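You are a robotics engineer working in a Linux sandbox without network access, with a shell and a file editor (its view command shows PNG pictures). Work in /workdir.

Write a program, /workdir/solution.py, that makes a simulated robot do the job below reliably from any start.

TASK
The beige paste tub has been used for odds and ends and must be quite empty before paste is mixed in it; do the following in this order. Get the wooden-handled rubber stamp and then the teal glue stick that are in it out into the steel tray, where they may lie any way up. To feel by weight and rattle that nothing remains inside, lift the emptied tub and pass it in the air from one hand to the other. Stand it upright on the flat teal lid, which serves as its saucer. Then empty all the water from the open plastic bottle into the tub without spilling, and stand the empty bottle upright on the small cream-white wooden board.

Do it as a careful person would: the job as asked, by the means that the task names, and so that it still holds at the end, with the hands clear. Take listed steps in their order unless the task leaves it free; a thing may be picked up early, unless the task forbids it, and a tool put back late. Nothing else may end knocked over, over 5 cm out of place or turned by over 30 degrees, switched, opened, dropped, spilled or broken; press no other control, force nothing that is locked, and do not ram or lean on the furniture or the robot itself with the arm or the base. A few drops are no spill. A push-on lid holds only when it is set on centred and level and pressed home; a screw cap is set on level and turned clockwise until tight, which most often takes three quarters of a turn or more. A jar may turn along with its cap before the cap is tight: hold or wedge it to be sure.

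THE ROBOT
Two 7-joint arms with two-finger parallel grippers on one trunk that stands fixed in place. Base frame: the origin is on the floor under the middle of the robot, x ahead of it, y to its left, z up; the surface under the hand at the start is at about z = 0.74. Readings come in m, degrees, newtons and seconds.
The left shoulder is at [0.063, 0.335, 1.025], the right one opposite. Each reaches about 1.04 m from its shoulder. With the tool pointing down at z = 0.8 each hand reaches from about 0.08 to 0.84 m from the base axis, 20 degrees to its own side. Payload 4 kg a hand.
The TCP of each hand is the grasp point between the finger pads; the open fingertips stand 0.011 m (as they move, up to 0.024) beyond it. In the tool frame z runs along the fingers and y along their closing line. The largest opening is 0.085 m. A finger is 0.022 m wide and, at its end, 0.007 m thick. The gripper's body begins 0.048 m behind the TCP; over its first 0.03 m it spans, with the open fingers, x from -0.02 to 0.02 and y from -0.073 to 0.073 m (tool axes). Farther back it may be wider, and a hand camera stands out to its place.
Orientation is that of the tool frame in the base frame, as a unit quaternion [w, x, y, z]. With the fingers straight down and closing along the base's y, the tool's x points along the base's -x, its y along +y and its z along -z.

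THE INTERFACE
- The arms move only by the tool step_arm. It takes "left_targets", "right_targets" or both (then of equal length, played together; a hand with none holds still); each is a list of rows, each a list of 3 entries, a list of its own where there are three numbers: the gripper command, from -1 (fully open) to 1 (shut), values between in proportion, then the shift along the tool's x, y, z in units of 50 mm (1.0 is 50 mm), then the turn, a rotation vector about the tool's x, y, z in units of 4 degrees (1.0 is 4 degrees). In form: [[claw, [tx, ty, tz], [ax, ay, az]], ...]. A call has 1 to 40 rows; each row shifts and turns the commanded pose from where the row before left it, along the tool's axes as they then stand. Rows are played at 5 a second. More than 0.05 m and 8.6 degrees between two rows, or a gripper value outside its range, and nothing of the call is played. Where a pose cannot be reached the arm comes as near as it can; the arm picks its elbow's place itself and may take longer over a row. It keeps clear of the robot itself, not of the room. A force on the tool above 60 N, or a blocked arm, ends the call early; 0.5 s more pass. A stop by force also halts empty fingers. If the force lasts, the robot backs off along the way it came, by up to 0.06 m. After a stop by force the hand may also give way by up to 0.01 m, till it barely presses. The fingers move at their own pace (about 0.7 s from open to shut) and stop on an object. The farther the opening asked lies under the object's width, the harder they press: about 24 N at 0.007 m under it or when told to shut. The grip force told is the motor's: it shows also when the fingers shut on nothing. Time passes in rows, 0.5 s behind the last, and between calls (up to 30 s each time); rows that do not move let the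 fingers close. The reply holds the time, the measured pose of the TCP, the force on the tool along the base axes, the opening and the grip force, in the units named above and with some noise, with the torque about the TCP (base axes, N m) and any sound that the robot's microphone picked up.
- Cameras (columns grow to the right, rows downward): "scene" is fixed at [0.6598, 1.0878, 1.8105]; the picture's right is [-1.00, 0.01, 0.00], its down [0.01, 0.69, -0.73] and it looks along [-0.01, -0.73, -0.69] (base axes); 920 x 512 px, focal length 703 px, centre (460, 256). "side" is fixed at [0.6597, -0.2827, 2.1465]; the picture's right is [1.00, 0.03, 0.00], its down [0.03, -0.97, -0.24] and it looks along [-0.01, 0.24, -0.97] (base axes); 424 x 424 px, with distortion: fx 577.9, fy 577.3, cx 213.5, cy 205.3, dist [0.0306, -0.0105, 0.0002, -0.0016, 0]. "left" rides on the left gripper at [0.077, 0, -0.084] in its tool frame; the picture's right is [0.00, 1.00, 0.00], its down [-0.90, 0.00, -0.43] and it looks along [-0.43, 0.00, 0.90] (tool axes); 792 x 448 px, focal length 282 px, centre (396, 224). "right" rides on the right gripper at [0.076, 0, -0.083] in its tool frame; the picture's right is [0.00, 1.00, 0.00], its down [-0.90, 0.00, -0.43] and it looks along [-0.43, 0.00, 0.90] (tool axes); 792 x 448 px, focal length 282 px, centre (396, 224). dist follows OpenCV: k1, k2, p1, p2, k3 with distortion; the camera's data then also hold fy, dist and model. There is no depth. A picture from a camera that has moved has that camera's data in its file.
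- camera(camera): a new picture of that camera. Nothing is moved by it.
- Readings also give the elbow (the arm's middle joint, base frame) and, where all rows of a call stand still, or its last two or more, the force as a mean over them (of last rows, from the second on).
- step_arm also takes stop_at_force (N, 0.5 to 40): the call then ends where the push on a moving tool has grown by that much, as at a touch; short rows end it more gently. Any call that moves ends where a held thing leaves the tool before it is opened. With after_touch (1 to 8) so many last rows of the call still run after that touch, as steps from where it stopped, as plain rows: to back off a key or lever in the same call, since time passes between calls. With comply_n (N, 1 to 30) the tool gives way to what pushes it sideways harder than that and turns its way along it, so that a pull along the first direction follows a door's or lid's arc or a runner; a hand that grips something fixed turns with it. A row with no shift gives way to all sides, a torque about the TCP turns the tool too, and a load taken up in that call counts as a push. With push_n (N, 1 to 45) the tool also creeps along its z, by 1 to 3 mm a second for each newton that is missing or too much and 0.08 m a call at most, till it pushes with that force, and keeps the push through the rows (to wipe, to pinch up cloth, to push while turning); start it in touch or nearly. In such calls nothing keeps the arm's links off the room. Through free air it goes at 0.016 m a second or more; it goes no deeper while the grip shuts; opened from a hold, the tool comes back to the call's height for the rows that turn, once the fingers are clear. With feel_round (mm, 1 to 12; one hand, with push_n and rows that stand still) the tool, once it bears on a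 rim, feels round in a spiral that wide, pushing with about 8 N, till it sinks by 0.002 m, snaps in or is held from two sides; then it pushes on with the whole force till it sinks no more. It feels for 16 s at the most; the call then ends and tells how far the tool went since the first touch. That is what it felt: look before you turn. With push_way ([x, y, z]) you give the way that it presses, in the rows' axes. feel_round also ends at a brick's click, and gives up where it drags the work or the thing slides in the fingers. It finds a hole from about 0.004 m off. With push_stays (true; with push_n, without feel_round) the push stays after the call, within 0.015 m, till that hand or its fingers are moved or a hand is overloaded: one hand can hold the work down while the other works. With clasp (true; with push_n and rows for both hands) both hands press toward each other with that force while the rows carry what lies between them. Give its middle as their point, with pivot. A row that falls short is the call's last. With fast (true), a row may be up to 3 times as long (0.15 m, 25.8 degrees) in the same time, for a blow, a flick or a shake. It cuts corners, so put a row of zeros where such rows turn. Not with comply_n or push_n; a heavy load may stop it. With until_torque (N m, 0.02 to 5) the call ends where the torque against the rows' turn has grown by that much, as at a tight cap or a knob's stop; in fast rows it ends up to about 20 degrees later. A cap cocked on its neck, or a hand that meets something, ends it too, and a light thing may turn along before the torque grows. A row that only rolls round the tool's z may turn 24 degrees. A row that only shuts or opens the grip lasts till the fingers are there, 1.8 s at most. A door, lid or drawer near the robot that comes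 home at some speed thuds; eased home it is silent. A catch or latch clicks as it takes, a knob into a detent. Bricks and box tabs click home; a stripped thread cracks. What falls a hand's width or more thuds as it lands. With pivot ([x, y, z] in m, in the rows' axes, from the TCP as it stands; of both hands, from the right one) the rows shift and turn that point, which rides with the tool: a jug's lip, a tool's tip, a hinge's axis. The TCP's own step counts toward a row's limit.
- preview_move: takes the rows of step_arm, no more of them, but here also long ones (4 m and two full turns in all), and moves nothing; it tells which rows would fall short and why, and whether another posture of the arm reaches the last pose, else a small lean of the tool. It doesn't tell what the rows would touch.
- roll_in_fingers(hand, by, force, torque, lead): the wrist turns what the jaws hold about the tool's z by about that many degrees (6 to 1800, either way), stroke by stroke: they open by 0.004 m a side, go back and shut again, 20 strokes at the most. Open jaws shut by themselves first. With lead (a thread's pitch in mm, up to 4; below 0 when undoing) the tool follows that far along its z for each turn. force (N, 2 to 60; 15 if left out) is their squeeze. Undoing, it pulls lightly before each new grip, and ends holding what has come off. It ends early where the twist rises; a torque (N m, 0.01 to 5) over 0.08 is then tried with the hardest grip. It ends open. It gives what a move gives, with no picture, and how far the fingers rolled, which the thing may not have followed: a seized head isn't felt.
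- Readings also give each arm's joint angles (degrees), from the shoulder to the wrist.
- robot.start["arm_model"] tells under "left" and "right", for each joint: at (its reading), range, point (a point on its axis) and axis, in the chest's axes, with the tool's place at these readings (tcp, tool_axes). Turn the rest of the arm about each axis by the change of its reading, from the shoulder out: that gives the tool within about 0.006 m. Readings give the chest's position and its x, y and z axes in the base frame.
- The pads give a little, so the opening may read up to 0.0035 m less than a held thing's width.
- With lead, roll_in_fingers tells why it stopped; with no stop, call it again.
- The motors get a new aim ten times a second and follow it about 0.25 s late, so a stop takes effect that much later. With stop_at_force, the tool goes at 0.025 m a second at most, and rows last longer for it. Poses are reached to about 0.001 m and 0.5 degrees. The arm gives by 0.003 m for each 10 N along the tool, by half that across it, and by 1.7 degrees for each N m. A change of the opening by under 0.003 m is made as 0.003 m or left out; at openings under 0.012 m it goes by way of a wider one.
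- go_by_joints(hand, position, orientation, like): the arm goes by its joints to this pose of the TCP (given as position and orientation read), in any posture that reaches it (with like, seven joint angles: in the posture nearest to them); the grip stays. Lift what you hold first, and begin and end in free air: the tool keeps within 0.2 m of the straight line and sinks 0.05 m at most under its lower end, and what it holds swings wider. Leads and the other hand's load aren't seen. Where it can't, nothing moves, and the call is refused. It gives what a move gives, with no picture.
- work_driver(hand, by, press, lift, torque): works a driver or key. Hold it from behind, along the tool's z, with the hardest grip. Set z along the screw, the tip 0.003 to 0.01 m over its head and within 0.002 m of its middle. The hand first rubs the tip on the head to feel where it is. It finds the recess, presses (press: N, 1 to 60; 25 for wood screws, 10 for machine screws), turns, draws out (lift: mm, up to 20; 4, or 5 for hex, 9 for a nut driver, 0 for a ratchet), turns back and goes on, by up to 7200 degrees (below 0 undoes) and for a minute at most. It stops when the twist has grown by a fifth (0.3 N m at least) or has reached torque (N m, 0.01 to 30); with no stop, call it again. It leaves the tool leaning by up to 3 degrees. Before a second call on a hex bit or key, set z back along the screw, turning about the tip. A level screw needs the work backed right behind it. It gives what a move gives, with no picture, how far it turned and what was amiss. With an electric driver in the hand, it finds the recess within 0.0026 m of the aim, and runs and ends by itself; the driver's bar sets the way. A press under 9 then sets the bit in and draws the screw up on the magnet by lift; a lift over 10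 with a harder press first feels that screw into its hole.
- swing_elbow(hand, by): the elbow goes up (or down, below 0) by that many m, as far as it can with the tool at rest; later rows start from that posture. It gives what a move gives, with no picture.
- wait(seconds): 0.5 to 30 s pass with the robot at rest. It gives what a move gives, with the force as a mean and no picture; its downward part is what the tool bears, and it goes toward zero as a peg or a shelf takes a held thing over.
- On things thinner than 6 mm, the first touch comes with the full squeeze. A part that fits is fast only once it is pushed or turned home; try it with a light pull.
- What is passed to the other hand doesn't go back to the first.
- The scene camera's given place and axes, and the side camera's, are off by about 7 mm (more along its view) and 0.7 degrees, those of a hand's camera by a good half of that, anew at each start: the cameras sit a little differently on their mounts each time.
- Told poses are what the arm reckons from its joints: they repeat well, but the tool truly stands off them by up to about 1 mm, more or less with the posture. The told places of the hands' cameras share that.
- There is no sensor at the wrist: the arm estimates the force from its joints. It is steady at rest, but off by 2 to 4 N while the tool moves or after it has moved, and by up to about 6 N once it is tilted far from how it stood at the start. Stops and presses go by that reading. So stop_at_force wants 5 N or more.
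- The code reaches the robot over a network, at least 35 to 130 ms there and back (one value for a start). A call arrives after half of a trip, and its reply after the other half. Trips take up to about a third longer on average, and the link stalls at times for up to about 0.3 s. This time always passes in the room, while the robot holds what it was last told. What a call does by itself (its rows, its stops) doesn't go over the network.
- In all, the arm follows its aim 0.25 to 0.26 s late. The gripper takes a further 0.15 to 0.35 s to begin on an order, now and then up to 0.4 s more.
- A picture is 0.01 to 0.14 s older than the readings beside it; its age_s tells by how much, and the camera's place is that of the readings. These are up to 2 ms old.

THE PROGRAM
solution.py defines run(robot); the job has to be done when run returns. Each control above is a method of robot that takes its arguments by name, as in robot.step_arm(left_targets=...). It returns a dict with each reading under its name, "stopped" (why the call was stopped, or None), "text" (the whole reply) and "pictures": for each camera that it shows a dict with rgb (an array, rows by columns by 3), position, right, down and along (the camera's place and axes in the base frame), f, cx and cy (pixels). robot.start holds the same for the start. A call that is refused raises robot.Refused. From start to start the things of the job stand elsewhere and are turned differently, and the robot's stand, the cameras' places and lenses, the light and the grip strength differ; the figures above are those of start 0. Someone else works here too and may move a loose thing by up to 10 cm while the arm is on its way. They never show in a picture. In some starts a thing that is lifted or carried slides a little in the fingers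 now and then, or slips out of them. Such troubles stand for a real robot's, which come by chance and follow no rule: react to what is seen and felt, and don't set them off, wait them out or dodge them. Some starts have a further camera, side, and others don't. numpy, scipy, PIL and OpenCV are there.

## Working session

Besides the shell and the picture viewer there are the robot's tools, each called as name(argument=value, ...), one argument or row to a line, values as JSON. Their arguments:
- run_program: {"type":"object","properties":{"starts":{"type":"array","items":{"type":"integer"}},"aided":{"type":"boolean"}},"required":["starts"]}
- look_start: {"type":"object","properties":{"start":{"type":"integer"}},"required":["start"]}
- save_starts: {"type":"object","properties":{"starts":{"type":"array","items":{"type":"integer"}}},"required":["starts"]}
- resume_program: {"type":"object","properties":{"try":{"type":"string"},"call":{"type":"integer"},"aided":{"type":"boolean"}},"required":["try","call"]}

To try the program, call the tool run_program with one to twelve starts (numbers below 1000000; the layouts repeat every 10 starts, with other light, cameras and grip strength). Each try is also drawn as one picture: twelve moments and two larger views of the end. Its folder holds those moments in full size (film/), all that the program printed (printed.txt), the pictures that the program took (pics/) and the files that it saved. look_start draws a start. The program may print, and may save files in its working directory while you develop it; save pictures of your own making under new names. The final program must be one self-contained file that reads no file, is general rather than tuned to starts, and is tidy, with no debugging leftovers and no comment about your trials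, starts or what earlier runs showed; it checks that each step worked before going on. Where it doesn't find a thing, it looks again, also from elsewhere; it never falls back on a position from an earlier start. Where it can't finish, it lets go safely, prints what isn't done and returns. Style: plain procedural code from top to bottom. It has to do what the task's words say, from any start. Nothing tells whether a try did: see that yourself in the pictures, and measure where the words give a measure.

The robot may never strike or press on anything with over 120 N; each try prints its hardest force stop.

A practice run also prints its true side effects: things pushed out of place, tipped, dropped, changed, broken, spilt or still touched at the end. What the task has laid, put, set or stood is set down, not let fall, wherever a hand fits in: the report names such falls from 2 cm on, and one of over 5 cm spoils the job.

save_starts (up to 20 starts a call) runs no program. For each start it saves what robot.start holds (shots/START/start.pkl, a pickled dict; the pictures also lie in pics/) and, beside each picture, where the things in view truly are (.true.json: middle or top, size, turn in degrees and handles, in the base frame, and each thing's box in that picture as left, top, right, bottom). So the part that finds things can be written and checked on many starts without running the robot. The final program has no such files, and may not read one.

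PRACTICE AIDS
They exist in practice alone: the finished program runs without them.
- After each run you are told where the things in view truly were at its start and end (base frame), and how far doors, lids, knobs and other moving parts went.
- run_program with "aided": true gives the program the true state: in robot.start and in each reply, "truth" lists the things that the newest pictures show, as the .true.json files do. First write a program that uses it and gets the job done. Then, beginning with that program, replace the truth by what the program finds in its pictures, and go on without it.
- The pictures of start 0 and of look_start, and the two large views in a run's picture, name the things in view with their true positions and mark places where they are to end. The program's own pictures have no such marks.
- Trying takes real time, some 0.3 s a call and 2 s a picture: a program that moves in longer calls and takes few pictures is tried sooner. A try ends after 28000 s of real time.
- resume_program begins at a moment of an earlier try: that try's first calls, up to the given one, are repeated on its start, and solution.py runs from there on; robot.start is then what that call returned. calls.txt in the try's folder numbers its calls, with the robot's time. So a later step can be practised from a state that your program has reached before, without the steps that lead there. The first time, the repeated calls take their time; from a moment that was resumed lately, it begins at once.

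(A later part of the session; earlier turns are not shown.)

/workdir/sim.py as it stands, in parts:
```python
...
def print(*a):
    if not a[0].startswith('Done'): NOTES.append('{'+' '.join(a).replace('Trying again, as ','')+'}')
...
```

```bash
cd /workdir && cat src/e_fit.py; sed -n '1,116p;192,230p' src/f_find.py
```

```text
# ---------------------------------------------------------------- fitting outlines to pictures

# Each colour as ranges of log(red / green), log(blue / green) and log(green), less the table's.
COLOURS = {"teal": ((-2.0, -0.62), (0.2, 0.72), (-1.5, 3)),
           "beige": ((-0.47, -0.17), (0.1, 0.41), (-1.5, 0.9)),
           "steel": ((-0.42, -0.14), (0.13, 0.45), (-1.2, 0.45)),
           "cream": ((-0.48, -0.24), (0.22, 0.43), (0.3, 3)),
           "wood": ((-0.19, 0.14), (-0.25, 0.17), (-1.3, 3)),
           "lit wood": ((-0.2, -0.04), (-0.1, 0.17), (-0.1, 3)),
           "yellow": ((-0.4, -0.05), (-3.0, -0.06), (-0.3, 3)),
           "label": ((-1.0, -0.22), (0.22, 2.0), (-1.0, 3))}

# Wood stands out from the table only where it is lit.
SHADES = {"wood": ("wood", "lit wood")}


def solid(colour, rings, closed=True):
    """A convex body, or just its wall, given by rings of points from the foot up: its colour and its edges.

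    Each edge is its middle, its direction, the normals of the faces on its two sides and the way out."""
    ahead = np.roll(rings, -1, 1)
    middles, sides = (rings + ahead) / 2, ahead - rings
    walls = unit(np.cross(sides[:-1] + sides[1:], np.diff(middles, axis=0)))
    top = np.broadcast_to(UP, walls[:1].shape)
    faces = np.concatenate([-top * closed, walls, top * closed])
    out = faces[:-1] + faces[1:]
    if not closed:
        out[0], out[-1] = -UP, UP
    before = np.roll(walls, 1, 1)
    level = np.stack([middles, sides, faces[:-1], faces[1:], out], -2)
    upright = np.stack([(rings[1:] + rings[:-1]) / 2, np.diff(rings, axis=0), before, walls, before + walls], -2)
    edges = np.concatenate([level.reshape(-1, 5, 3), upright.reshape(-1, 5, 3)])
    return colour, edges[angle_between(edges[:, 2], edges[:, 3]) > 0.5]


def lathed(colour, radii, heights, facets, closed=True):
    radii, heights = np.broadcast_arrays(radii, heights)
    circle = heading(np.arange(facets) * 360 / facets)
    return solid(colour, radii[:, None, None] * circle + heights[:, None, None] * UP, closed)


def slab(colour, size, heights):
    corners = np.array([[1, 1, 0], [-1, 1, 0], [-1, -1, 0], [1, -1, 0]]) * [size[0] / 2, size[1] / 2, 0]
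    ring = np.vstack([np.linspace(corners[k - 1], corners[k], 14 if k % 2 else 8, endpoint=False) for k in range(4)])
    return solid(colour, ring + np.array(heights)[:, None, None] * UP)


def ball(colour, radius, height):
    arc = np.radians(np.linspace(-80, 80, 9))
    return lathed(colour, radius * np.cos(arc), height + radius * np.sin(arc), 16)


OUTLINES = {
    "tub": [lathed("beige", np.linspace(TUB_FOOT, TUB_RIM, 5), np.linspace(0, TUB_HEIGHT, 5), 48)],
    "lid": [lathed("teal", LID_RADIUS, [0, 0.01], 40)],
    "board": [slab("cream", BOARD_SIZE, [0.8 * BOARD_HEIGHT, BOARD_HEIGHT])],
    "tray": [slab("steel", TRAY_SIZE, [0, TRAY_HEIGHT])],
    "bottle": [lathed("label", BOTTLE_RADIUS, np.linspace(0.062, 0.1105, 4), 24, False),
               lathed("yellow", 0.0157, [0.197, 0.2017], 24, False)],
    "stamp": [lathed("wood", [0.0075, 0.0107, 0.0137, 0.0155, KNOB_RADIUS, 0.0145, 0.0105, 0.003],
                     [0.036, 0.044, 0.052, 0.058, 0.063, 0.069, 0.074, 0.078], 16),
              slab("wood", STAMP_SIZE, [0.004, 0.018])],
    "glue": [lathed("teal", [GLUE_RADIUS] * 5 + [0.009], [*np.linspace(0.0595, 0.094, 5), GLUE_LENGTH], 18),
             lathed("label", GLUE_RADIUS, np.linspace(0.002, 0.0595, 6), 18, False)],
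    "stamp head": [ball("wood", KNOB_RADIUS, 0)],
    "glue head": [ball("teal", 0.015, 0)]}

OBLONG = ("board", "tray")

# For the small things: how high on its axis the head is, and the colour that gives it away.
HEADS = {"stamp": (KNOB_HEIGHT, "lit wood"), "glue": (0.079, "teal")}

# For the tub and the bottle on their sides: the axis's tilt, and the radius at and the height of the coloured part.
LYING = {"tub": (84.3, 0.0495, 0.0375), "bottle": (90, BOTTLE_RADIUS, 0.086)}


def note_table_colour(view):
    spots = pixels(view, grid((0.65, 0), (0.25, 0.35), 0.01, TABLE))
    colours = sample(view["rgb"], spots)[sample(view["free"], spots) > 0.99].astype(float)
    brown = (colours[:, 0] > 1.2 * colours[:, 1]) & (colours[:, 1] > 1.15 * colours[:, 2])
    state["table colour"][view["camera"]] = np.log(np.median(colours[brown], 0) + 3).astype(np.float32)


def tones(view):
    """The picture in logarithms, less the table's colour."""
    if "tones" not in view:
        smooth = cv2.GaussianBlur(view["rgb"].astype(np.float32), (0, 0), 0.6)
        view["tones"] = np.log(smooth + 3) - state["table colour"][view["camera"]]
    return view["tones"]


def coloured(view, colour):
    """How well each pixel fits a colour, from 0 to 1."""
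    if colour not in view:
        red, green, blue = np.moveaxis(tones(view), -1, 0)
        ranges = zip((red - green, blue - green, green), COLOURS[colour], (0.08, 0.08, 0.2))
        view[colour] = np.prod([np.clip(0.5 + np.minimum(value - low, high - value) / soft, 0, 1)
                                for value, (low, high), soft in ranges], 0)
    return view[colour]


def layers(view, name):
    """The tones, and as a fourth layer how far each pixel sees before something other than this thing."""
    if view.get("layers for") != name:
        clear = np.minimum(view["robot"], depth_of(view, thing_balls([name]) * [1, 1, 1, 0.85]) + 0.01)
        clear[[0, -1]] = clear[:, [0, -1]] = 0
        view["layers for"], view["layers"] = name, np.dstack([tones(view), cv2.erode(clear, np.ones((3, 3)))])
    return view["layers"]


def share_of(views, colour, points):
    """How much of this colour the views show at these points; the last but one index is pooled."""
    shown, seen = 0, 0.5
    for view in views:
        both = sample(np.dstack([coloured(view, colour) * view["free"], view["free"]]), pixels(view, points))
        shown, seen = shown + both[..., 0].sum(-1), seen + both[..., 1].sum(-1)
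    return shown / seen


def agreement(view, name, poses, reach):
    """For each pose: the shares of a thing's outline that a view bears out, and that it shows at all."""
    to_camera = np.linalg.inv(view["pose"]) @ poses
    eyes = -np.einsum("bji,bj->bi", to_camera[:, :3, :3], to_camera[:, :3, 3])
    projection = (view["lens"] @ to_camera[:, :3]).astype(np.float32)
    shares = np.zeros((2, len(poses)))
    for colour, edges in OUTLINES[name]:
        middle, along, one, two, outward = np.moveaxis(edges, 1, 0)
        front, back = (eyes @ normal.T > (middle * normal).sum(1) for normal in (one, two))
        pose, edge = np.nonzero((front != back) | (front & ((one * two).sum(1) < 0.6)))
        ray = middle[edge] - eyes[pose]
        distance = np.linalg.norm(ray, axis=1)
        across = np.cross(along[edge], ray)
        length = np.linalg.norm(across, axis=1) + 1e-12
        out = np.maximum(reach, 1.3 * distance / view["lens"][0, 0])[:, None]
        across *= (np.sign((across * outward[edge]).sum(1)) / length)[:, None]
        centre = np.einsum("nij,nj->ni", projection[pose, :, :3], middle[edge]) + projection[pose, :, 3]
        aside = np.einsum("nij,nj->ni", projection[pose, :, :3], across)
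        probes = np.stack([centre - aside * np.minimum(out, 0.002 if colour == "yellow" else 1), centre + aside * out])
        spots = np.where(probes[..., 2:] > 0.01, probes[..., :2] / np.maximum(probes[..., 2:], 0.01), -9)
        values = sample(layers(view, name.split()[0]), spots)
        contrast = np.tanh(np.linalg.norm(values[0, :, :3] - values[1, :, :3], axis=1) / 0.5)
        crease = front[pose, edge] & back[pose, edge]
        shades = [sample(coloured(view, shade), spots) for shade in SHADES.get(colour, [colour])]
        fit = np.max([np.where(crease, np.maximum(inner, outer) * contrast, inner * (1 - outer + contrast) / 2)
                      for inner, outer in shades], 0)
        weight = np.where(crease, 0.5, 1) * length / distance
        seen = weight * (values[:, :, 3].min(0) > distance)
        whole = np.bincount(pose, weight, len(poses)) + 1e-9
        shares += [np.bincount(pose, value, len(poses)) / whole for value in (seen * fit, seen)]
    return shares / len(OUTLINES[name])


def weighed(views, name, poses, reach):
    """The agreement of several views, each counting by how finely it shows the thing."""
    grains = [np.linalg.norm(poses[0, :3, 3] + 0.05 * UP - view["pose"][:3, 3]) / view["lens"][0, 0] for view in views]
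    return np.array([agreement(view, name, poses, reach) * min(1, max(reach, 0.001) / grain) ** 2
                     for view, grain in zip(views, grains)])


def support(views, name, poses, reach=0.0015, doubt=0.3):
    """How strongly the views speak for each pose; what is hidden speaks neither for nor against."""
    parts = np.array_split(np.asarray(poses), len(poses) // 1000 + 1)
    return np.concatenate([[1, -doubt] @ weighed(views, name, part, reach).sum(0) for part in parts])


def match(views, name, pose):
    """How well the views bear out a pose, from 0 to 1."""
    fit, seen = weighed(views, name, pose[None], 0.0015).sum(0)[:, 0]
    return fit / (seen + 0.06)


def fit_pose(views, name, pose, spread, pivot=None, tries=2):
    """The pose near this one that the views bear out best.

    The spread is how far to search, in m and degrees along and about the pivot's axes."""
    pivot = frame(np.eye(3), middle_of(name, pose)) if pivot is None else pivot
    spread = np.array(spread, float)
    random = np.random.default_rng(0)
    results = []
    for wide in np.linspace(1, 0.5, tries):
        mean, cover = np.zeros(6), wide ** 2 * np.eye(6)
        for reach in np.geomspace(np.clip(wide * spread[:3].max() / 2, 0.002, 0.008), 0.0006, 9):
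            values = random.multivariate_normal(mean, cover, 35 * np.count_nonzero(spread) + 30) * (spread > 0)
            changes = np.tile(np.eye(4), (len(values), 1, 1))
            changes[:, :3, 3] = values[:, :3] * spread[:3]
            changes[:, :3, :3] = Rotation.from_rotvec(values[:, 3:] * spread[3:], degrees=True).as_matrix()
            poses = pivot @ changes @ np.linalg.inv(pivot) @ pose
            scores = support(views, name, poses, reach) - 0.003 * (values ** 2).sum(1)
            best = np.argsort(-scores)[:len(values) // 8]
            mean, cover = values[best].mean(0), 0.2 * cover + 0.8 * np.cov(values[best].T)
        results.append((scores[best[0]], poses[best[0]]))
    return max(results, key=lambda result: result[0])[1]


def middle_of(name, pose):
    """The head of a small thing, the middle of the foot of any other."""
    return place(pose, UP * HEADS.get(name, [0])[0])


def peaks(poses, scores, distance):
    """The three best poses that lie some way apart."""
    for _ in range(3):
        best = poses[np.argmax(scores)]
        scores = np.where(apart(poses, best) < distance, -9, scores)
        yield best


def level_at(points):
    """The height of what a thing would stand on at these places."""
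    level = np.full(np.shape(points)[:-1], TABLE)
    for name, size, height in (("lid", (0.09, 0.09), LID_HEIGHT), ("board", BOARD_SIZE, BOARD_HEIGHT),
                               ("tray", TRAY_SIZE, TRAY_FLOOR)):
        if name in state["things"]:
            on = (2 * np.abs(local(state["things"][name], points)[..., :2]) < size).all(-1)
            level = np.where(on, TABLE + height, level)
    return level


def search_standing(views, name, middle, half):
    """Likely poses of a thing that stands upright somewhere in a patch."""
    oblong = name in OBLONG
    step = 0.014 if oblong else 0.006 if name == "bottle" else 0.008
    feet = grid(middle, half, step, TABLE).reshape(-1, 3)
    if name in SHAPES:
        feet[:, 2] = level_at(feet)
    colour, edges = OUTLINES[name][0]
    share = share_of(views, colour, feet[:, None] + edges[::len(edges) // 12, 0] * [0.6, 0.6, 1])
    feet = feet[share >= min(0.35, 0.6 * share.max())]
    poses = np.concatenate([shifted(np.tile(frame(turn(UP, yaw), 0), (len(feet), 1, 1)), feet)
                            for yaw in range(0, 180, 6 if oblong else 180)])
    return [fit_pose(views, name, pose, [step, step, 0, 0, 0, 4 * oblong], tries=1)
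            for pose in peaks(poses, support(views, name, poses, 0.6 * step), 3 * step)]


def search_leaning(views, name, middle, half):
    """Likely poses of a thing that stands askew, as on the edge of something flat."""
    return [fit_pose(views, name, pose, [0.008, 0.008, 0.006, 10, 10, 0], shifted(pose, 0.04 * UP))
            for pose in search_standing(views, name, middle, half)]


def search_lying(views, name, middle, half):
    """Likely poses of the tub or the bottle, were it to lie on its side: coarsely in a patch, then more finely."""
    slope, radius, along = LYING[name]

    def poses_in(middle, half, step):
        centres = grid(middle, half, step, TABLE + radius).reshape(-1, 3)
        share = share_of(views, OUTLINES[name][0][0], centres[:, None] + 0.015 * SPHERE)
        turns = [frame(turn(UP, yaw) @ turn([0, 1, 0], slope), 0) for yaw in np.arange(0, 360, 1000 * step)]
        return np.concatenate([shifted(backed(np.array(turns), along), centre)
                               for centre in centres[share >= min(0.25, share.max())]])

    found, poses = [], poses_in(middle, half, 0.012)
    for peak in peaks(poses, support(views, name, poses, 0.007, 0.08), 0.18):
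        near = poses_in(place(peak, along * UP), (0.045, 0.045), 0.005)
        pose = near[np.argmax(support(views, name, near, 0.003))]
        pivot = frame(np.eye(3), place(pose, along * UP))
        found.append(fit_pose(views, name, pose, [0.005, 0.005, 0.004, 0, 0, 4], pivot))
    return found


def search_loose(views, name, middle, half):
    """Likely poses of a small thing that may lie any way up: first its head is sought, then its turn."""
    height, colour = HEADS[name]
    levels = [grid(middle, half, 0.004, z).reshape(-1, 3) for z in TABLE + np.arange(0.012, 0.115, 0.005)]
    share = np.concatenate([share_of(views, colour, level[:, None]) for level in levels])
    heads = np.concatenate(levels)[np.argsort(-share)[:6000]]
    heads = shifted(np.tile(np.eye(4), (len(heads), 1, 1)), heads)
    turns = np.tile(np.eye(4), (4000, 1, 1))
    turns[:, :3, :3] = Rotation.random(len(turns), 0).as_matrix()
    found = []
    for head in peaks(heads, support(views, name + " head", heads, 0.004), 0.02):
        poses = backed(head @ turns, height)
        balls = placed_balls(poses, SHAPES[name])
        lowest = (balls[..., 2] - 0.7 * balls[..., 3]).min(1)
        poses = poses[np.argsort(np.abs(lowest - TABLE - 0.012))[:1200]]
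        pose = poses[np.argmax(support(views, name, poses, 0.004) + 0.05 * poses[:, 2, 2])]
        found.append(fit_pose(views, name, pose, [0.003, 0.003, 0.004, 8, 8, 8]))
    return found


def stood_up(views, name, pose, wedged):
    """The best upright pose of a small thing near this one, on the floor under it unless it may be wedged."""
    height, head = HEADS[name][0], middle_of(name, pose)
    if not wedged:
        eye = min((view["pose"][:3, 3] for view in views), key=lambda eye: np.linalg.norm(eye - head))
        head = eye + (head - eye) * (max(level_at(head), TABLE + 0.003) + height - eye[2]) / (head[2] - eye[2])
    poses = np.array([backed(frame(turn(UP, yaw), head), height) for yaw in range(0, 180, 10)])
    pose = poses[np.argmax(support(views, name, poses, 0.003))]
    return fit_pose(views, name, pose, [0.003, 0.003, 0.004 * wedged, 0, 0, 6])


# ---------------------------------------------------------------- keeping track of the things

THINGS = ("lid", "tray", "board", "tub", "bottle", "glue", "stamp")
AREA = (0.65, 0), (0.45, 0.6)
EYE = np.array([0.077, 0, -0.084])
GAZE = unit([-0.225, 0, 0.974])

# For the tub and the bottle: the play in the fingers, in m and degrees along and about the tool's axes.
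SLIDES = {"tub": np.array([0.0025, 0.001, 0.0025, 2, 4, 2]), "bottle": np.array([0.002, 0.0015, 0.002, 1, 2, 1])}

# The bottle's poses in the tool frame, were it to slide or to swing far between the pads, or be caught by the neck.
BODY_GRIPS = np.linalg.inv([backed(tool(height * UP, 0, pitch), back) for height in np.arange(0.085, 0.165, 0.003)
                            for pitch in range(-16, 57, 3) for back in np.arange(-0.024, 0.013, 0.004)])
NECK_GRIPS = np.linalg.inv([backed(tool(height * UP, 0, pitch, roll), back) for height in np.arange(0.16, 0.212, 0.005)
                            for pitch in range(-25, 70, 3) for roll in range(-16, 17, 4)
                            for back in np.arange(-0.035, 0.02, 0.007)])


def where(name):
    if name in state["lost"]:
        raise Trouble(f"the {name} is not to be seen")
    return state["things"][name]


def stands(name):
    return not holder_of(name) and tilt_of(where(name)) < 5


def lies_in(name, vessel):
    """Whether a small thing is in the tub or in the tray."""
    if holder_of(name) or name not in state["things"]:
        return False
    points = local(state["things"][vessel], place(state["things"][name], np.outer([0.04, 0, HEADS[name][0]], UP)))
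    if vessel == "tub":
        return np.hypot(*points[0, :2]) < TUB_RIM and 0 < points[0, 2] < TUB_HEIGHT + 0.02
    return (2 * np.abs(points[:, :2]) < TRAY_SIZE).all() and points[0, 2] < 0.06


def best_pose(views, name, poses):
    """The likeliest of some poses; a thing stands upright unless the views speak clearly against it."""
    if name in HEADS:
        wedged = not any(lies_in(small, "tray") for small in HEADS)
        poses = poses + [stood_up(views, name, pose, wedged) for pose in poses if tilt_of(pose) < 45]
    scores = support(views, name, poses) + 0.02 * (np.arange(len(poses)) == 0)
    doubt = 0.4 * np.abs(scores) if name in HEADS else 0.2 * np.abs(scores) + 0.06
    return poses[np.argmax(scores - doubt * [tilt_of(pose) > 0.01 for pose in poses])]


def refit(views, name, known):
    """The best pose of a thing close to where it was last known."""
    if name in HEADS:
        return fit_pose(views, name, known, [0.003, 0.003, 0.003, 5, 5, 5])
    if name in LYING and tilt_of(known) > 45:
        middle = frame(np.eye(3), place(known, LYING[name][2] * UP))
        return fit_pose(views, name, known, [0.004, 0.004, 0.002, 0, 0, 3], middle)
    if name in LYING:
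        known = frame(np.eye(3), [*known[:2, 3], level_at(known[:3, 3])])
    return fit_pose(views, name, known, [0.004, 0.004, 0, 0, 0, 2 * (name in OBLONG)])


def plausible(name, pose):
    """Whether a thing can be there: within the work area, not afloat, and not a look-alike that was always there."""
    middle = place(pose, 0.04 * UP)
    if (np.abs(middle[:2] - AREA[0]) > AREA[1]).any():
        return False
    if name in HEADS and "tub" in state["things"] and np.hypot(*local(state["things"]["tub"], middle)[:2]) > TUB_RIM:
        balls = placed_balls(pose, SHAPES[name])
        if (balls[:, 2] - balls[:, 3]).min() > level_at(middle) + 0.015:
            return False
    if name not in state["came from"] or apart(pose, state["first poses"][name]) < 0.04:
        return True
    return match(state["first views"], name, pose) < 0.2


def find(name, views, anywhere=False):
    """Update a thing's pose from these views. Says whether they show it."""
    things = state["things"]
    known = things.get(name, things.get("tub") if name in HEADS else None)
    far = 0.2 if name in state["came from"] else 0.14
    patches = [] if known is None else [(known[:2, 3], (far, far))]
    patches += [AREA] if anywhere or known is None else []
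    searches = [(search_loose if name in HEADS else search_standing, 0.6)]
    if name in LYING and name in state["came from"]:
        searches += [(search, 0.6 if name == "tub" else 0.42) for search in (search_leaning, search_lying)]
    best = [] if known is None else [best_pose(views, name, [refit(views, name, known)])]
    for patch, (search, enough) in itertools.product(patches, searches):
        if not best or match(views, name, best[0]) < enough:
            best += [pose for pose in search(views, name, *patch) if plausible(name, pose)]
            best = best and [best_pose(views, name, best)]
    if not best:
        return False
    pose = best[0]
    unmoved = known is not None and apart(pose, known) < 0.015
    if match(views, name, pose) < (0.3 if unmoved or (name == "bottle" and not state["came from"]) else 0.38):
        return False
    if name in OBLONG and known is not None and pose[:3, 0] @ known[:3, 0] < 0:
        pose = pose @ frame(turn(UP, 180), 0)
    if name in ("tub", "tray") and known is not None:
        for inside in [small for small in HEADS if lies_in(small, name)]:
            things[inside] = pose @ np.linalg.inv(known) @ things[inside]
    things[name] = pose
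    state["lost"].discard(name)
    return True


def spot(*names):
    """Find things afresh from where the hands are."""
    views = look_all()
    for name in names:
        if not find(name, views):
            raise Trouble(f"the {name} is not to be seen where it was")
    return views


            missing = [name for name in missing if not find(name, views, anywhere=k >= len(sights) - 1)]
    state["lost"].update(missing)


def bareness(views, points):
    """How little there is to see on a level surface at these points, as minus the contrast."""
    cross = np.array([[1, 0, 0], [-1, 0, 0], [0, 1, 0], [0, -1, 0]]) * 0.002
    contrast, seen = 0, 0.01
    for view in views:
        spots = pixels(view, points[..., None, :] + cross)
        free = sample(view["free"], spots).min(-1)
        contrast, seen = contrast + free * np.ptp(sample(tones(view), spots)[..., 1], axis=-1), seen + free
    return -contrast / seen


def survey():
    """Look the table over, true up the cameras, find the things and note the tray's bare spots."""
    views = look_all()
    for view in views:
        note_table_colour(view)
    state["asked"] = {hand: 0.0 for hand in HANDS}
    for x, z, yaw, pitch in ((0.42, 1.1, 90, 90), (0.51, 1.09, 10, 50)):
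        for hand, side in zip(HANDS, (1, -1)):
            go(hand, tool([x, 0.21 * side, z], -yaw * side, pitch), 0.04, 8)
        views += [look(hand) for hand in HANDS]
    calibrate(views)
    look_for(THINGS, views)
    state["first views"], state["first poses"] = views, {name: where(name) for name in THINGS}
    spots = grid((0, 0), (0.07, 0.02), 0.01, TRAY_FLOOR).reshape(-1, 3)
    patch = np.concatenate([radius * heading(np.arange(0, 360, 10)) for radius in np.arange(0, 0.037, 0.004)])
    bare = bareness(views, place(where("tray"), spots)[:, None] + patch)
    state["tray spots"] = spots, 6 * bare.mean(1) + np.percentile(bare, 3, axis=1) - 3 * np.abs(spots[:, 1])
```

```bash
cd /workdir && python3 - <<'E'
import ast,re,collections
s=open('solution.py').read(); t=ast.parse(s)
names=collections.Counter(n.id for n in ast.walk(t) if isinstance(n,ast.Name) and isinstance(n.ctx,ast.Load))
for n in t.body:
    if isinstance(n,(ast.FunctionDef,ast.ClassDef)) and not names[n.name]: print('unused',n.name)
    if isinstance(n,ast.Assign):
        for x in ast.walk(n.targets[0]):
            if isinstance(x,ast.Name) and not names[x.id]: print('unused const',x.id)
for f in ast.walk(t):
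    if isinstance(f,ast.FunctionDef):
        loads={n.id for n in ast.walk(f) if isinstance(n,ast.Name) and isinstance(n.ctx,ast.Load)}
        for n in ast.walk(f):
            if isinstance(n,ast.Name) and isinstance(n.ctx,ast.Store) and n.id not in loads and n.id!='_': print('unused local',f.name,n.id)
        for a in f.args.args:
            if a.arg not in loads: print('unused arg',f.name,a.arg)
print(re.findall(r'open\(|pickle|truth|import \w+',s))
E
cp solution.py final_v2.py; rm -rf src_v2; cp -r src src_v2; md5sum solution.py
```

```text
unused run
['import itertools', 'import cv2', 'import numpy', 'import least_squares', 'import Rotation']
6867ed849a00d90b502fd3f5814c588b  solution.py
```

run_program(
  starts=[1000,1001,1002,1003,1004,1005],
)

```text
start 1000: the program ran to its end; ended at 428 s after 214 calls; force stops 0; side effects: none; picture: runs/043_start1000/film.png
truly, at the start (base frame, m): rubber stamp middle [0.623, -0.063, 0.791], turned -142.0 degrees; steel tray top [0.466, 0.218, 0.744], turned -166.0 degrees; glue stick middle [0.583, -0.095, 0.808], turned -139.0 degrees; paste tub middle [0.611, -0.071, 0.778], turned -140.0 degrees; tub lid middle [0.424, -0.108, 0.746], turned -142.0 degrees; water bottle middle [0.66, -0.219, 0.846], turned -131.0 degrees; primed board middle [0.958, 0.234, 0.744], turned -169.0 degrees; paper ball middle [0.509, -0.367, 0.757]
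truly, at the end (base frame, m): rubber stamp middle [0.417, 0.203, 0.783], turned -85.0 degrees; steel tray top [0.466, 0.218, 0.744], turned -166.0 degrees; glue stick middle [0.47, 0.241, 0.792], turned -19.0 degrees; paste tub middle [0.423, -0.109, 0.791], turned -40.0 degrees; tub lid middle [0.424, -0.108, 0.746], turned -142.0 degrees; water bottle middle [0.956, 0.236, 0.854], turned -96.0 degrees; primed board middle [0.958, 0.234, 0.744], turned -169.0 degrees; sponge middle [0.41, -0.452, 0.756]; paper ball middle [0.509, -0.367, 0.757]; practice sheet middle [0.593, -0.494, 0.74], its own corners [[0.615, -0.368, 0.74], [0.467, -0.516, 0.74], [0.571, -0.621, 0.74], [0.72, -0.472, 0.74]], 100% lying open; paper ball middle [0.383, -0.551, 0.755]; ruler middle [0.611, 0.28, 0.764], turned -112.0 degrees; pot sharpener middle [0.532, 0.232, 0.76], turned -135.0 degrees; shavings drawer middle [0.485, -0.71, 0.763], slid to 0.0 (shut 0.0, open 0.046); 2B pencil middle [0.728, -0.544, 0.744], turned -131.0 degrees; steel tray middle [0.466, 0.218, 0.753], turned -166.0 degrees
truly, parts that move: shavings drawer slides from 0 (shut) to 46 (open) mm: 0 at the start, 0 to 0 on the way, 0 at the end; sharpener crank turns from 0 (shut) to 360 (open) degrees: 0 at the start, 0 to 0 on the way, 0 at the end
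Done: find the things
Done: get the stamp into the tray
Done: get the glue stick into the tray
Done: pass the tub from hand to hand
Done: stand the tub on its lid
Done: pour the water into the tub
Done: stand the bottle on the board

start 1001: the program ran to its end; ended at 424 s after 222 calls; force stops 0; side effects: none; picture: runs/043_start1001/film.png
truly, at the start (base frame, m): rubber stamp middle [0.623, -0.063, 0.791], turned -142.0 degrees; steel tray top [0.466, 0.218, 0.744], turned -166.0 degrees; glue stick middle [0.583, -0.095, 0.808], turned -139.0 degrees; paste tub middle [0.611, -0.071, 0.778], turned -140.0 degrees; tub lid middle [0.448, -0.133, 0.746], turned -5.0 degrees; water bottle middle [0.528, -0.288, 0.846], turned 46.0 degrees; primed board middle [0.88, 0.132, 0.744], turned 29.0 degrees; paper ball middle [0.509, -0.367, 0.757]; sponge middle [0.41, -0.452, 0.756]
truly, at the end (base frame, m): rubber stamp middle [0.427, 0.206, 0.783], turned -100.0 degrees; steel tray top [0.466, 0.218, 0.744], turned -166.0 degrees; glue stick middle [0.479, 0.245, 0.792], turned -20.0 degrees; paste tub middle [0.448, -0.135, 0.791], turned -38.0 degrees; tub lid middle [0.448, -0.133, 0.746], turned -5.0 degrees; water bottle middle [0.879, 0.13, 0.855], turned 9.0 degrees; primed board middle [0.88, 0.132, 0.744], turned 29.0 degrees; sponge middle [0.41, -0.452, 0.756]; paper ball middle [0.509, -0.367, 0.757]; practice sheet middle [0.593, -0.494, 0.74], its own corners [[0.615, -0.368, 0.74], [0.467, -0.516, 0.74], [0.571, -0.621, 0.74], [0.72, -0.472, 0.74]], 100% lying open; paper ball middle [0.383, -0.551, 0.755]; ruler middle [0.611, 0.28, 0.764], turned -111.0 degrees; shavings drawer middle [0.485, -0.71, 0.763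], slid to 0.0 (shut 0.0, open 0.046); pot sharpener middle [0.532, 0.232, 0.76], turned -135.0 degrees; 2B pencil middle [0.728, -0.544, 0.744], turned -131.0 degrees; steel tray middle [0.466, 0.218, 0.753], turned -166.0 degrees
truly, parts that move: shavings drawer slides from 0 (shut) to 46 (open) mm: 0 at the start, 0 to 0 on the way, 0 at the end
Done: find the things
Done: get the stamp into the tray
Done: get the glue stick into the tray
Done: pass the tub from hand to hand
Done: stand the tub on its lid
Done: pour the water into the tub
Done: stand the bottle on the board

start 1002: the program ran to its end; ended at 398 s after 214 calls; force stops 0; side effects: none; picture: runs/043_start1002/film.png
truly, at the start (base frame, m): rubber stamp middle [0.694, -0.063, 0.791], turned -142.0 degrees; steel tray top [0.536, 0.218, 0.744], turned -166.0 degrees; glue stick middle [0.654, -0.095, 0.808], turned -139.0 degrees; paste tub middle [0.682, -0.071, 0.778], turned -140.0 degrees; tub lid middle [0.501, -0.102, 0.746], turned 33.0 degrees; water bottle middle [0.677, -0.263, 0.846], turned 96.0 degrees; primed board middle [0.952, 0.233, 0.744], turned -142.0 degrees
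truly, at the end (base frame, m): rubber stamp middle [0.476, 0.198, 0.783], turned -97.0 degrees; steel tray top [0.536, 0.218, 0.744], turned -166.0 degrees; glue stick middle [0.531, 0.237, 0.792], turned -95.0 degrees; paste tub middle [0.5, -0.105, 0.791], turned -121.0 degrees; tub lid middle [0.501, -0.102, 0.746], turned 33.0 degrees; water bottle middle [0.95, 0.235, 0.854], turned 153.0 degrees; primed board middle [0.952, 0.233, 0.744], turned -142.0 degrees; sponge middle [0.481, -0.453, 0.756]; paper ball middle [0.453, -0.551, 0.755]; paper ball middle [0.579, -0.367, 0.757]; practice sheet middle [0.664, -0.494, 0.74], its own corners [[0.686, -0.368, 0.74], [0.537, -0.516, 0.74], [0.642, -0.621, 0.74], [0.791, -0.472, 0.74]], 100% lying open; sharpener crank middle [0.514, -0.759, 0.801], turned to 0.0 degrees (shut 0.0, open 360.0); shavings drawer middle [0.556, -0.71, 0.763], slid to 0.0 (shut 0.0, open 0.046); ruler middle [0.681, 0.28, 0.764], turned -112.0 degrees; pot sharpener middle [0.603, 0.231, 0.76], turned -135.0 degrees; steel tray middle [0.536, 0.218, 0.753], turned -166.0 degrees
truly, parts that move: shavings drawer slides from 0 (shut) to 46 (open) mm: 0 at the start, 0 to 0 on the way, 0 at the end; sharpener crank turns from 0 (shut) to 360 (open) degrees: 0 at the start, 0 to 0 on the way, 0 at the end
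Done: find the things
Done: get the stamp into the tray
Done: get the glue stick into the tray
Done: pass the tub from hand to hand
Done: stand the tub on its lid
Done: pour the water into the tub
Done: stand the bottle on the board

start 1003: the program ran to its end; ended at 387 s after 212 calls; force stops 0; side effects: none; picture: runs/043_start1003/film.png
truly, at the start (base frame, m): rubber stamp middle [0.623, -0.063, 0.791], turned -142.0 degrees; steel tray top [0.466, 0.218, 0.744], turned -166.0 degrees; glue stick middle [0.583, -0.095, 0.808], turned -139.0 degrees; paste tub middle [0.611, -0.071, 0.778], turned -140.0 degrees; tub lid middle [0.475, -0.147, 0.746], turned 146.0 degrees; water bottle middle [0.619, -0.253, 0.846], turned -138.0 degrees; primed board middle [0.873, 0.148, 0.744], turned -50.0 degrees; paper ball middle [0.509, -0.367, 0.757]; sponge middle [0.41, -0.452, 0.756]
truly, at the end (base frame, m): rubber stamp middle [0.427, 0.205, 0.783], turned -83.0 degrees; steel tray top [0.466, 0.218, 0.744], turned -166.0 degrees; glue stick middle [0.481, 0.241, 0.792], turned -94.0 degrees; paste tub middle [0.476, -0.147, 0.791], turned -118.0 degrees; tub lid middle [0.475, -0.147, 0.746], turned 146.0 degrees; water bottle middle [0.874, 0.148, 0.855], turned 158.0 degrees; primed board middle [0.873, 0.148, 0.744], turned -50.0 degrees; sponge middle [0.41, -0.452, 0.756]; paper ball middle [0.509, -0.367, 0.757]; paper ball middle [0.383, -0.551, 0.755]; practice sheet middle [0.593, -0.494, 0.74], its own corners [[0.615, -0.368, 0.74], [0.467, -0.516, 0.74], [0.571, -0.621, 0.74], [0.72, -0.472, 0.74]], 100% lying open; ruler middle [0.611, 0.28, 0.764], turned -112.0 degrees; shavings drawer middle [0.485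, -0.71, 0.763], slid to 0.0 (shut 0.0, open 0.046); pot sharpener middle [0.532, 0.232, 0.76], turned -135.0 degrees; 2B pencil middle [0.728, -0.544, 0.744], turned -131.0 degrees; steel tray middle [0.466, 0.218, 0.753], turned -166.0 degrees
truly, parts that move: shavings drawer slides from 0 (shut) to 46 (open) mm: 0 at the start, 0 to 0 on the way, 0 at the end; sharpener crank turns from 0 (shut) to 360 (open) degrees: 0 at the start, 0 to 0 on the way, 0 at the end
Done: find the things
Done: get the stamp into the tray
Done: get the glue stick into the tray
Done: pass the tub from hand to hand
Done: stand the tub on its lid
Done: pour the water into the tub
Done: stand the bottle on the board

start 1004: the program ran to its end; ended at 374 s after 207 calls; force stops 0; side effects: none; picture: runs/043_start1004/film.png
truly, at the start (base frame, m): rubber stamp middle [0.659, -0.098, 0.791], turned -142.0 degrees; steel tray top [0.501, 0.182, 0.744], turned -166.0 degrees; glue stick middle [0.619, -0.13, 0.808], turned -139.0 degrees; paste tub middle [0.647, -0.106, 0.778], turned -140.0 degrees; tub lid middle [0.523, -0.202, 0.746], turned 93.0 degrees; water bottle middle [0.874, -0.365, 0.846], turned 101.0 degrees; primed board middle [0.919, 0.12, 0.744], turned 92.0 degrees; steel tray middle [0.501, 0.182, 0.753], turned -166.0 degrees; pot sharpener middle [0.568, 0.196, 0.76], turned -135.0 degrees; ruler middle [0.646, 0.244, 0.764], turned -112.0 degrees
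truly, at the end (base frame, m): rubber stamp middle [0.43, 0.162, 0.783], turned -102.0 degrees; steel tray top [0.501, 0.182, 0.744], turned -166.0 degrees; glue stick middle [0.499, 0.183, 0.792], turned -49.0 degrees; paste tub middle [0.523, -0.202, 0.791], turned -34.0 degrees; tub lid middle [0.523, -0.202, 0.746], turned 93.0 degrees; water bottle middle [0.915, 0.118, 0.855], turned 111.0 degrees; primed board middle [0.919, 0.12, 0.744], turned 92.0 degrees; sponge middle [0.445, -0.488, 0.756]; paper ball middle [0.544, -0.402, 0.757]; paper ball middle [0.418, -0.587, 0.755]; practice sheet middle [0.629, -0.53, 0.74], its own corners [[0.651, -0.403, 0.74], [0.502, -0.552, 0.74], [0.607, -0.656, 0.74], [0.755, -0.508, 0.74]], 100% lying open; ruler middle [0.646, 0.244, 0.764], turned -112.0 degrees; shavings drawer middle [0.521, -0.745, 0.763], slid to 0.0 (shut 0.0, open 0.046); pot sharpener middle [0.568, 0.196, 0.76], turned -135.0 degrees; sharpener crank middle [0.478, -0.794, 0.801], turned to 0.0 degrees (shut 0.0, open 360.0)
truly, parts that move: shavings drawer slides from 0 (shut) to 46 (open) mm: 0 at the start, 0 to 0 on the way, 0 at the end; sharpener crank turns from 0 (shut) to 360 (open) degrees: 0 at the start, 0 to 0 on the way, 0 at the end; clip jaw turns from 0 (shut) to 40 (open) degrees: -0 at the start, -0 to -0 on the way, -0 at the end
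Done: find the things
Done: get the stamp into the tray
Done: get the glue stick into the tray
Done: pass the tub from hand to hand
Done: stand the tub on its lid
Done: pour the water into the tub
Done: stand the bottle on the board

start 1005: the program ran to its end; ended at 385 s after 207 calls; force stops 0; side effects: none; picture: runs/043_start1005/film.png
truly, at the start (base frame, m): rubber stamp middle [0.623, -0.063, 0.791], turned -142.0 degrees; steel tray top [0.466, 0.218, 0.744], turned -166.0 degrees; glue stick middle [0.583, -0.095, 0.808], turned -139.0 degrees; paste tub middle [0.611, -0.071, 0.778], turned -140.0 degrees; tub lid middle [0.325, -0.006, 0.746], turned 76.0 degrees; water bottle middle [0.585, -0.233, 0.846], turned -95.0 degrees; primed board middle [0.905, 0.136, 0.744], turned -33.0 degrees; steel tray middle [0.466, 0.218, 0.753], turned -166.0 degrees; pot sharpener middle [0.532, 0.232, 0.76], turned -135.0 degrees; paper ball middle [0.509, -0.367, 0.757]; ruler middle [0.611, 0.28, 0.764], turned -112.0 degrees; sponge middle [0.41, -0.452, 0.756]
truly, at the end (base frame, m): rubber stamp middle [0.436, 0.208, 0.783], turned -99.0 degrees; steel tray top [0.466, 0.218, 0.744], turned -166.0 degrees; glue stick middle [0.49, 0.245, 0.792], turned -5.0 degrees; paste tub middle [0.325, -0.005, 0.791], turned -82.0 degrees; tub lid middle [0.325, -0.006, 0.746], turned 76.0 degrees; water bottle middle [0.904, 0.133, 0.855], turned -123.0 degrees; primed board middle [0.905, 0.136, 0.744], turned -33.0 degrees; sponge middle [0.41, -0.452, 0.756]; paper ball middle [0.509, -0.367, 0.757]; practice sheet middle [0.593, -0.494, 0.74], its own corners [[0.615, -0.368, 0.74], [0.467, -0.516, 0.74], [0.571, -0.621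, 0.74], [0.72, -0.472, 0.74]], 100% lying open; paper ball middle [0.383, -0.551, 0.755]; ruler middle [0.611, 0.28, 0.764], turned -112.0 degrees; shavings drawer middle [0.485, -0.71, 0.763], slid to 0.0 (shut 0.0, open 0.046); pot sharpener middle [0.532, 0.232, 0.76], turned -135.0 degrees; sharpener crank middle [0.443, -0.759, 0.801], turned to 0.0 degrees (shut 0.0, open 360.0); 2B pencil middle [0.728, -0.544, 0.744], turned -131.0 degrees
truly, parts that move: shavings drawer slides from 0 (shut) to 46 (open) mm: 0 at the start, 0 to 0 on the way, 0 at the end; sharpener crank turns from 0 (shut) to 360 (open) degrees: 0 at the start, 0 to 0 on the way, 0 at the end
Done: find the things
Done: get the stamp into the tray
Done: get the glue stick into the tray
Done: pass the tub from hand to hand
Done: stand the tub on its lid
Done: pour the water into the tub
Done: stand the bottle on the board
```

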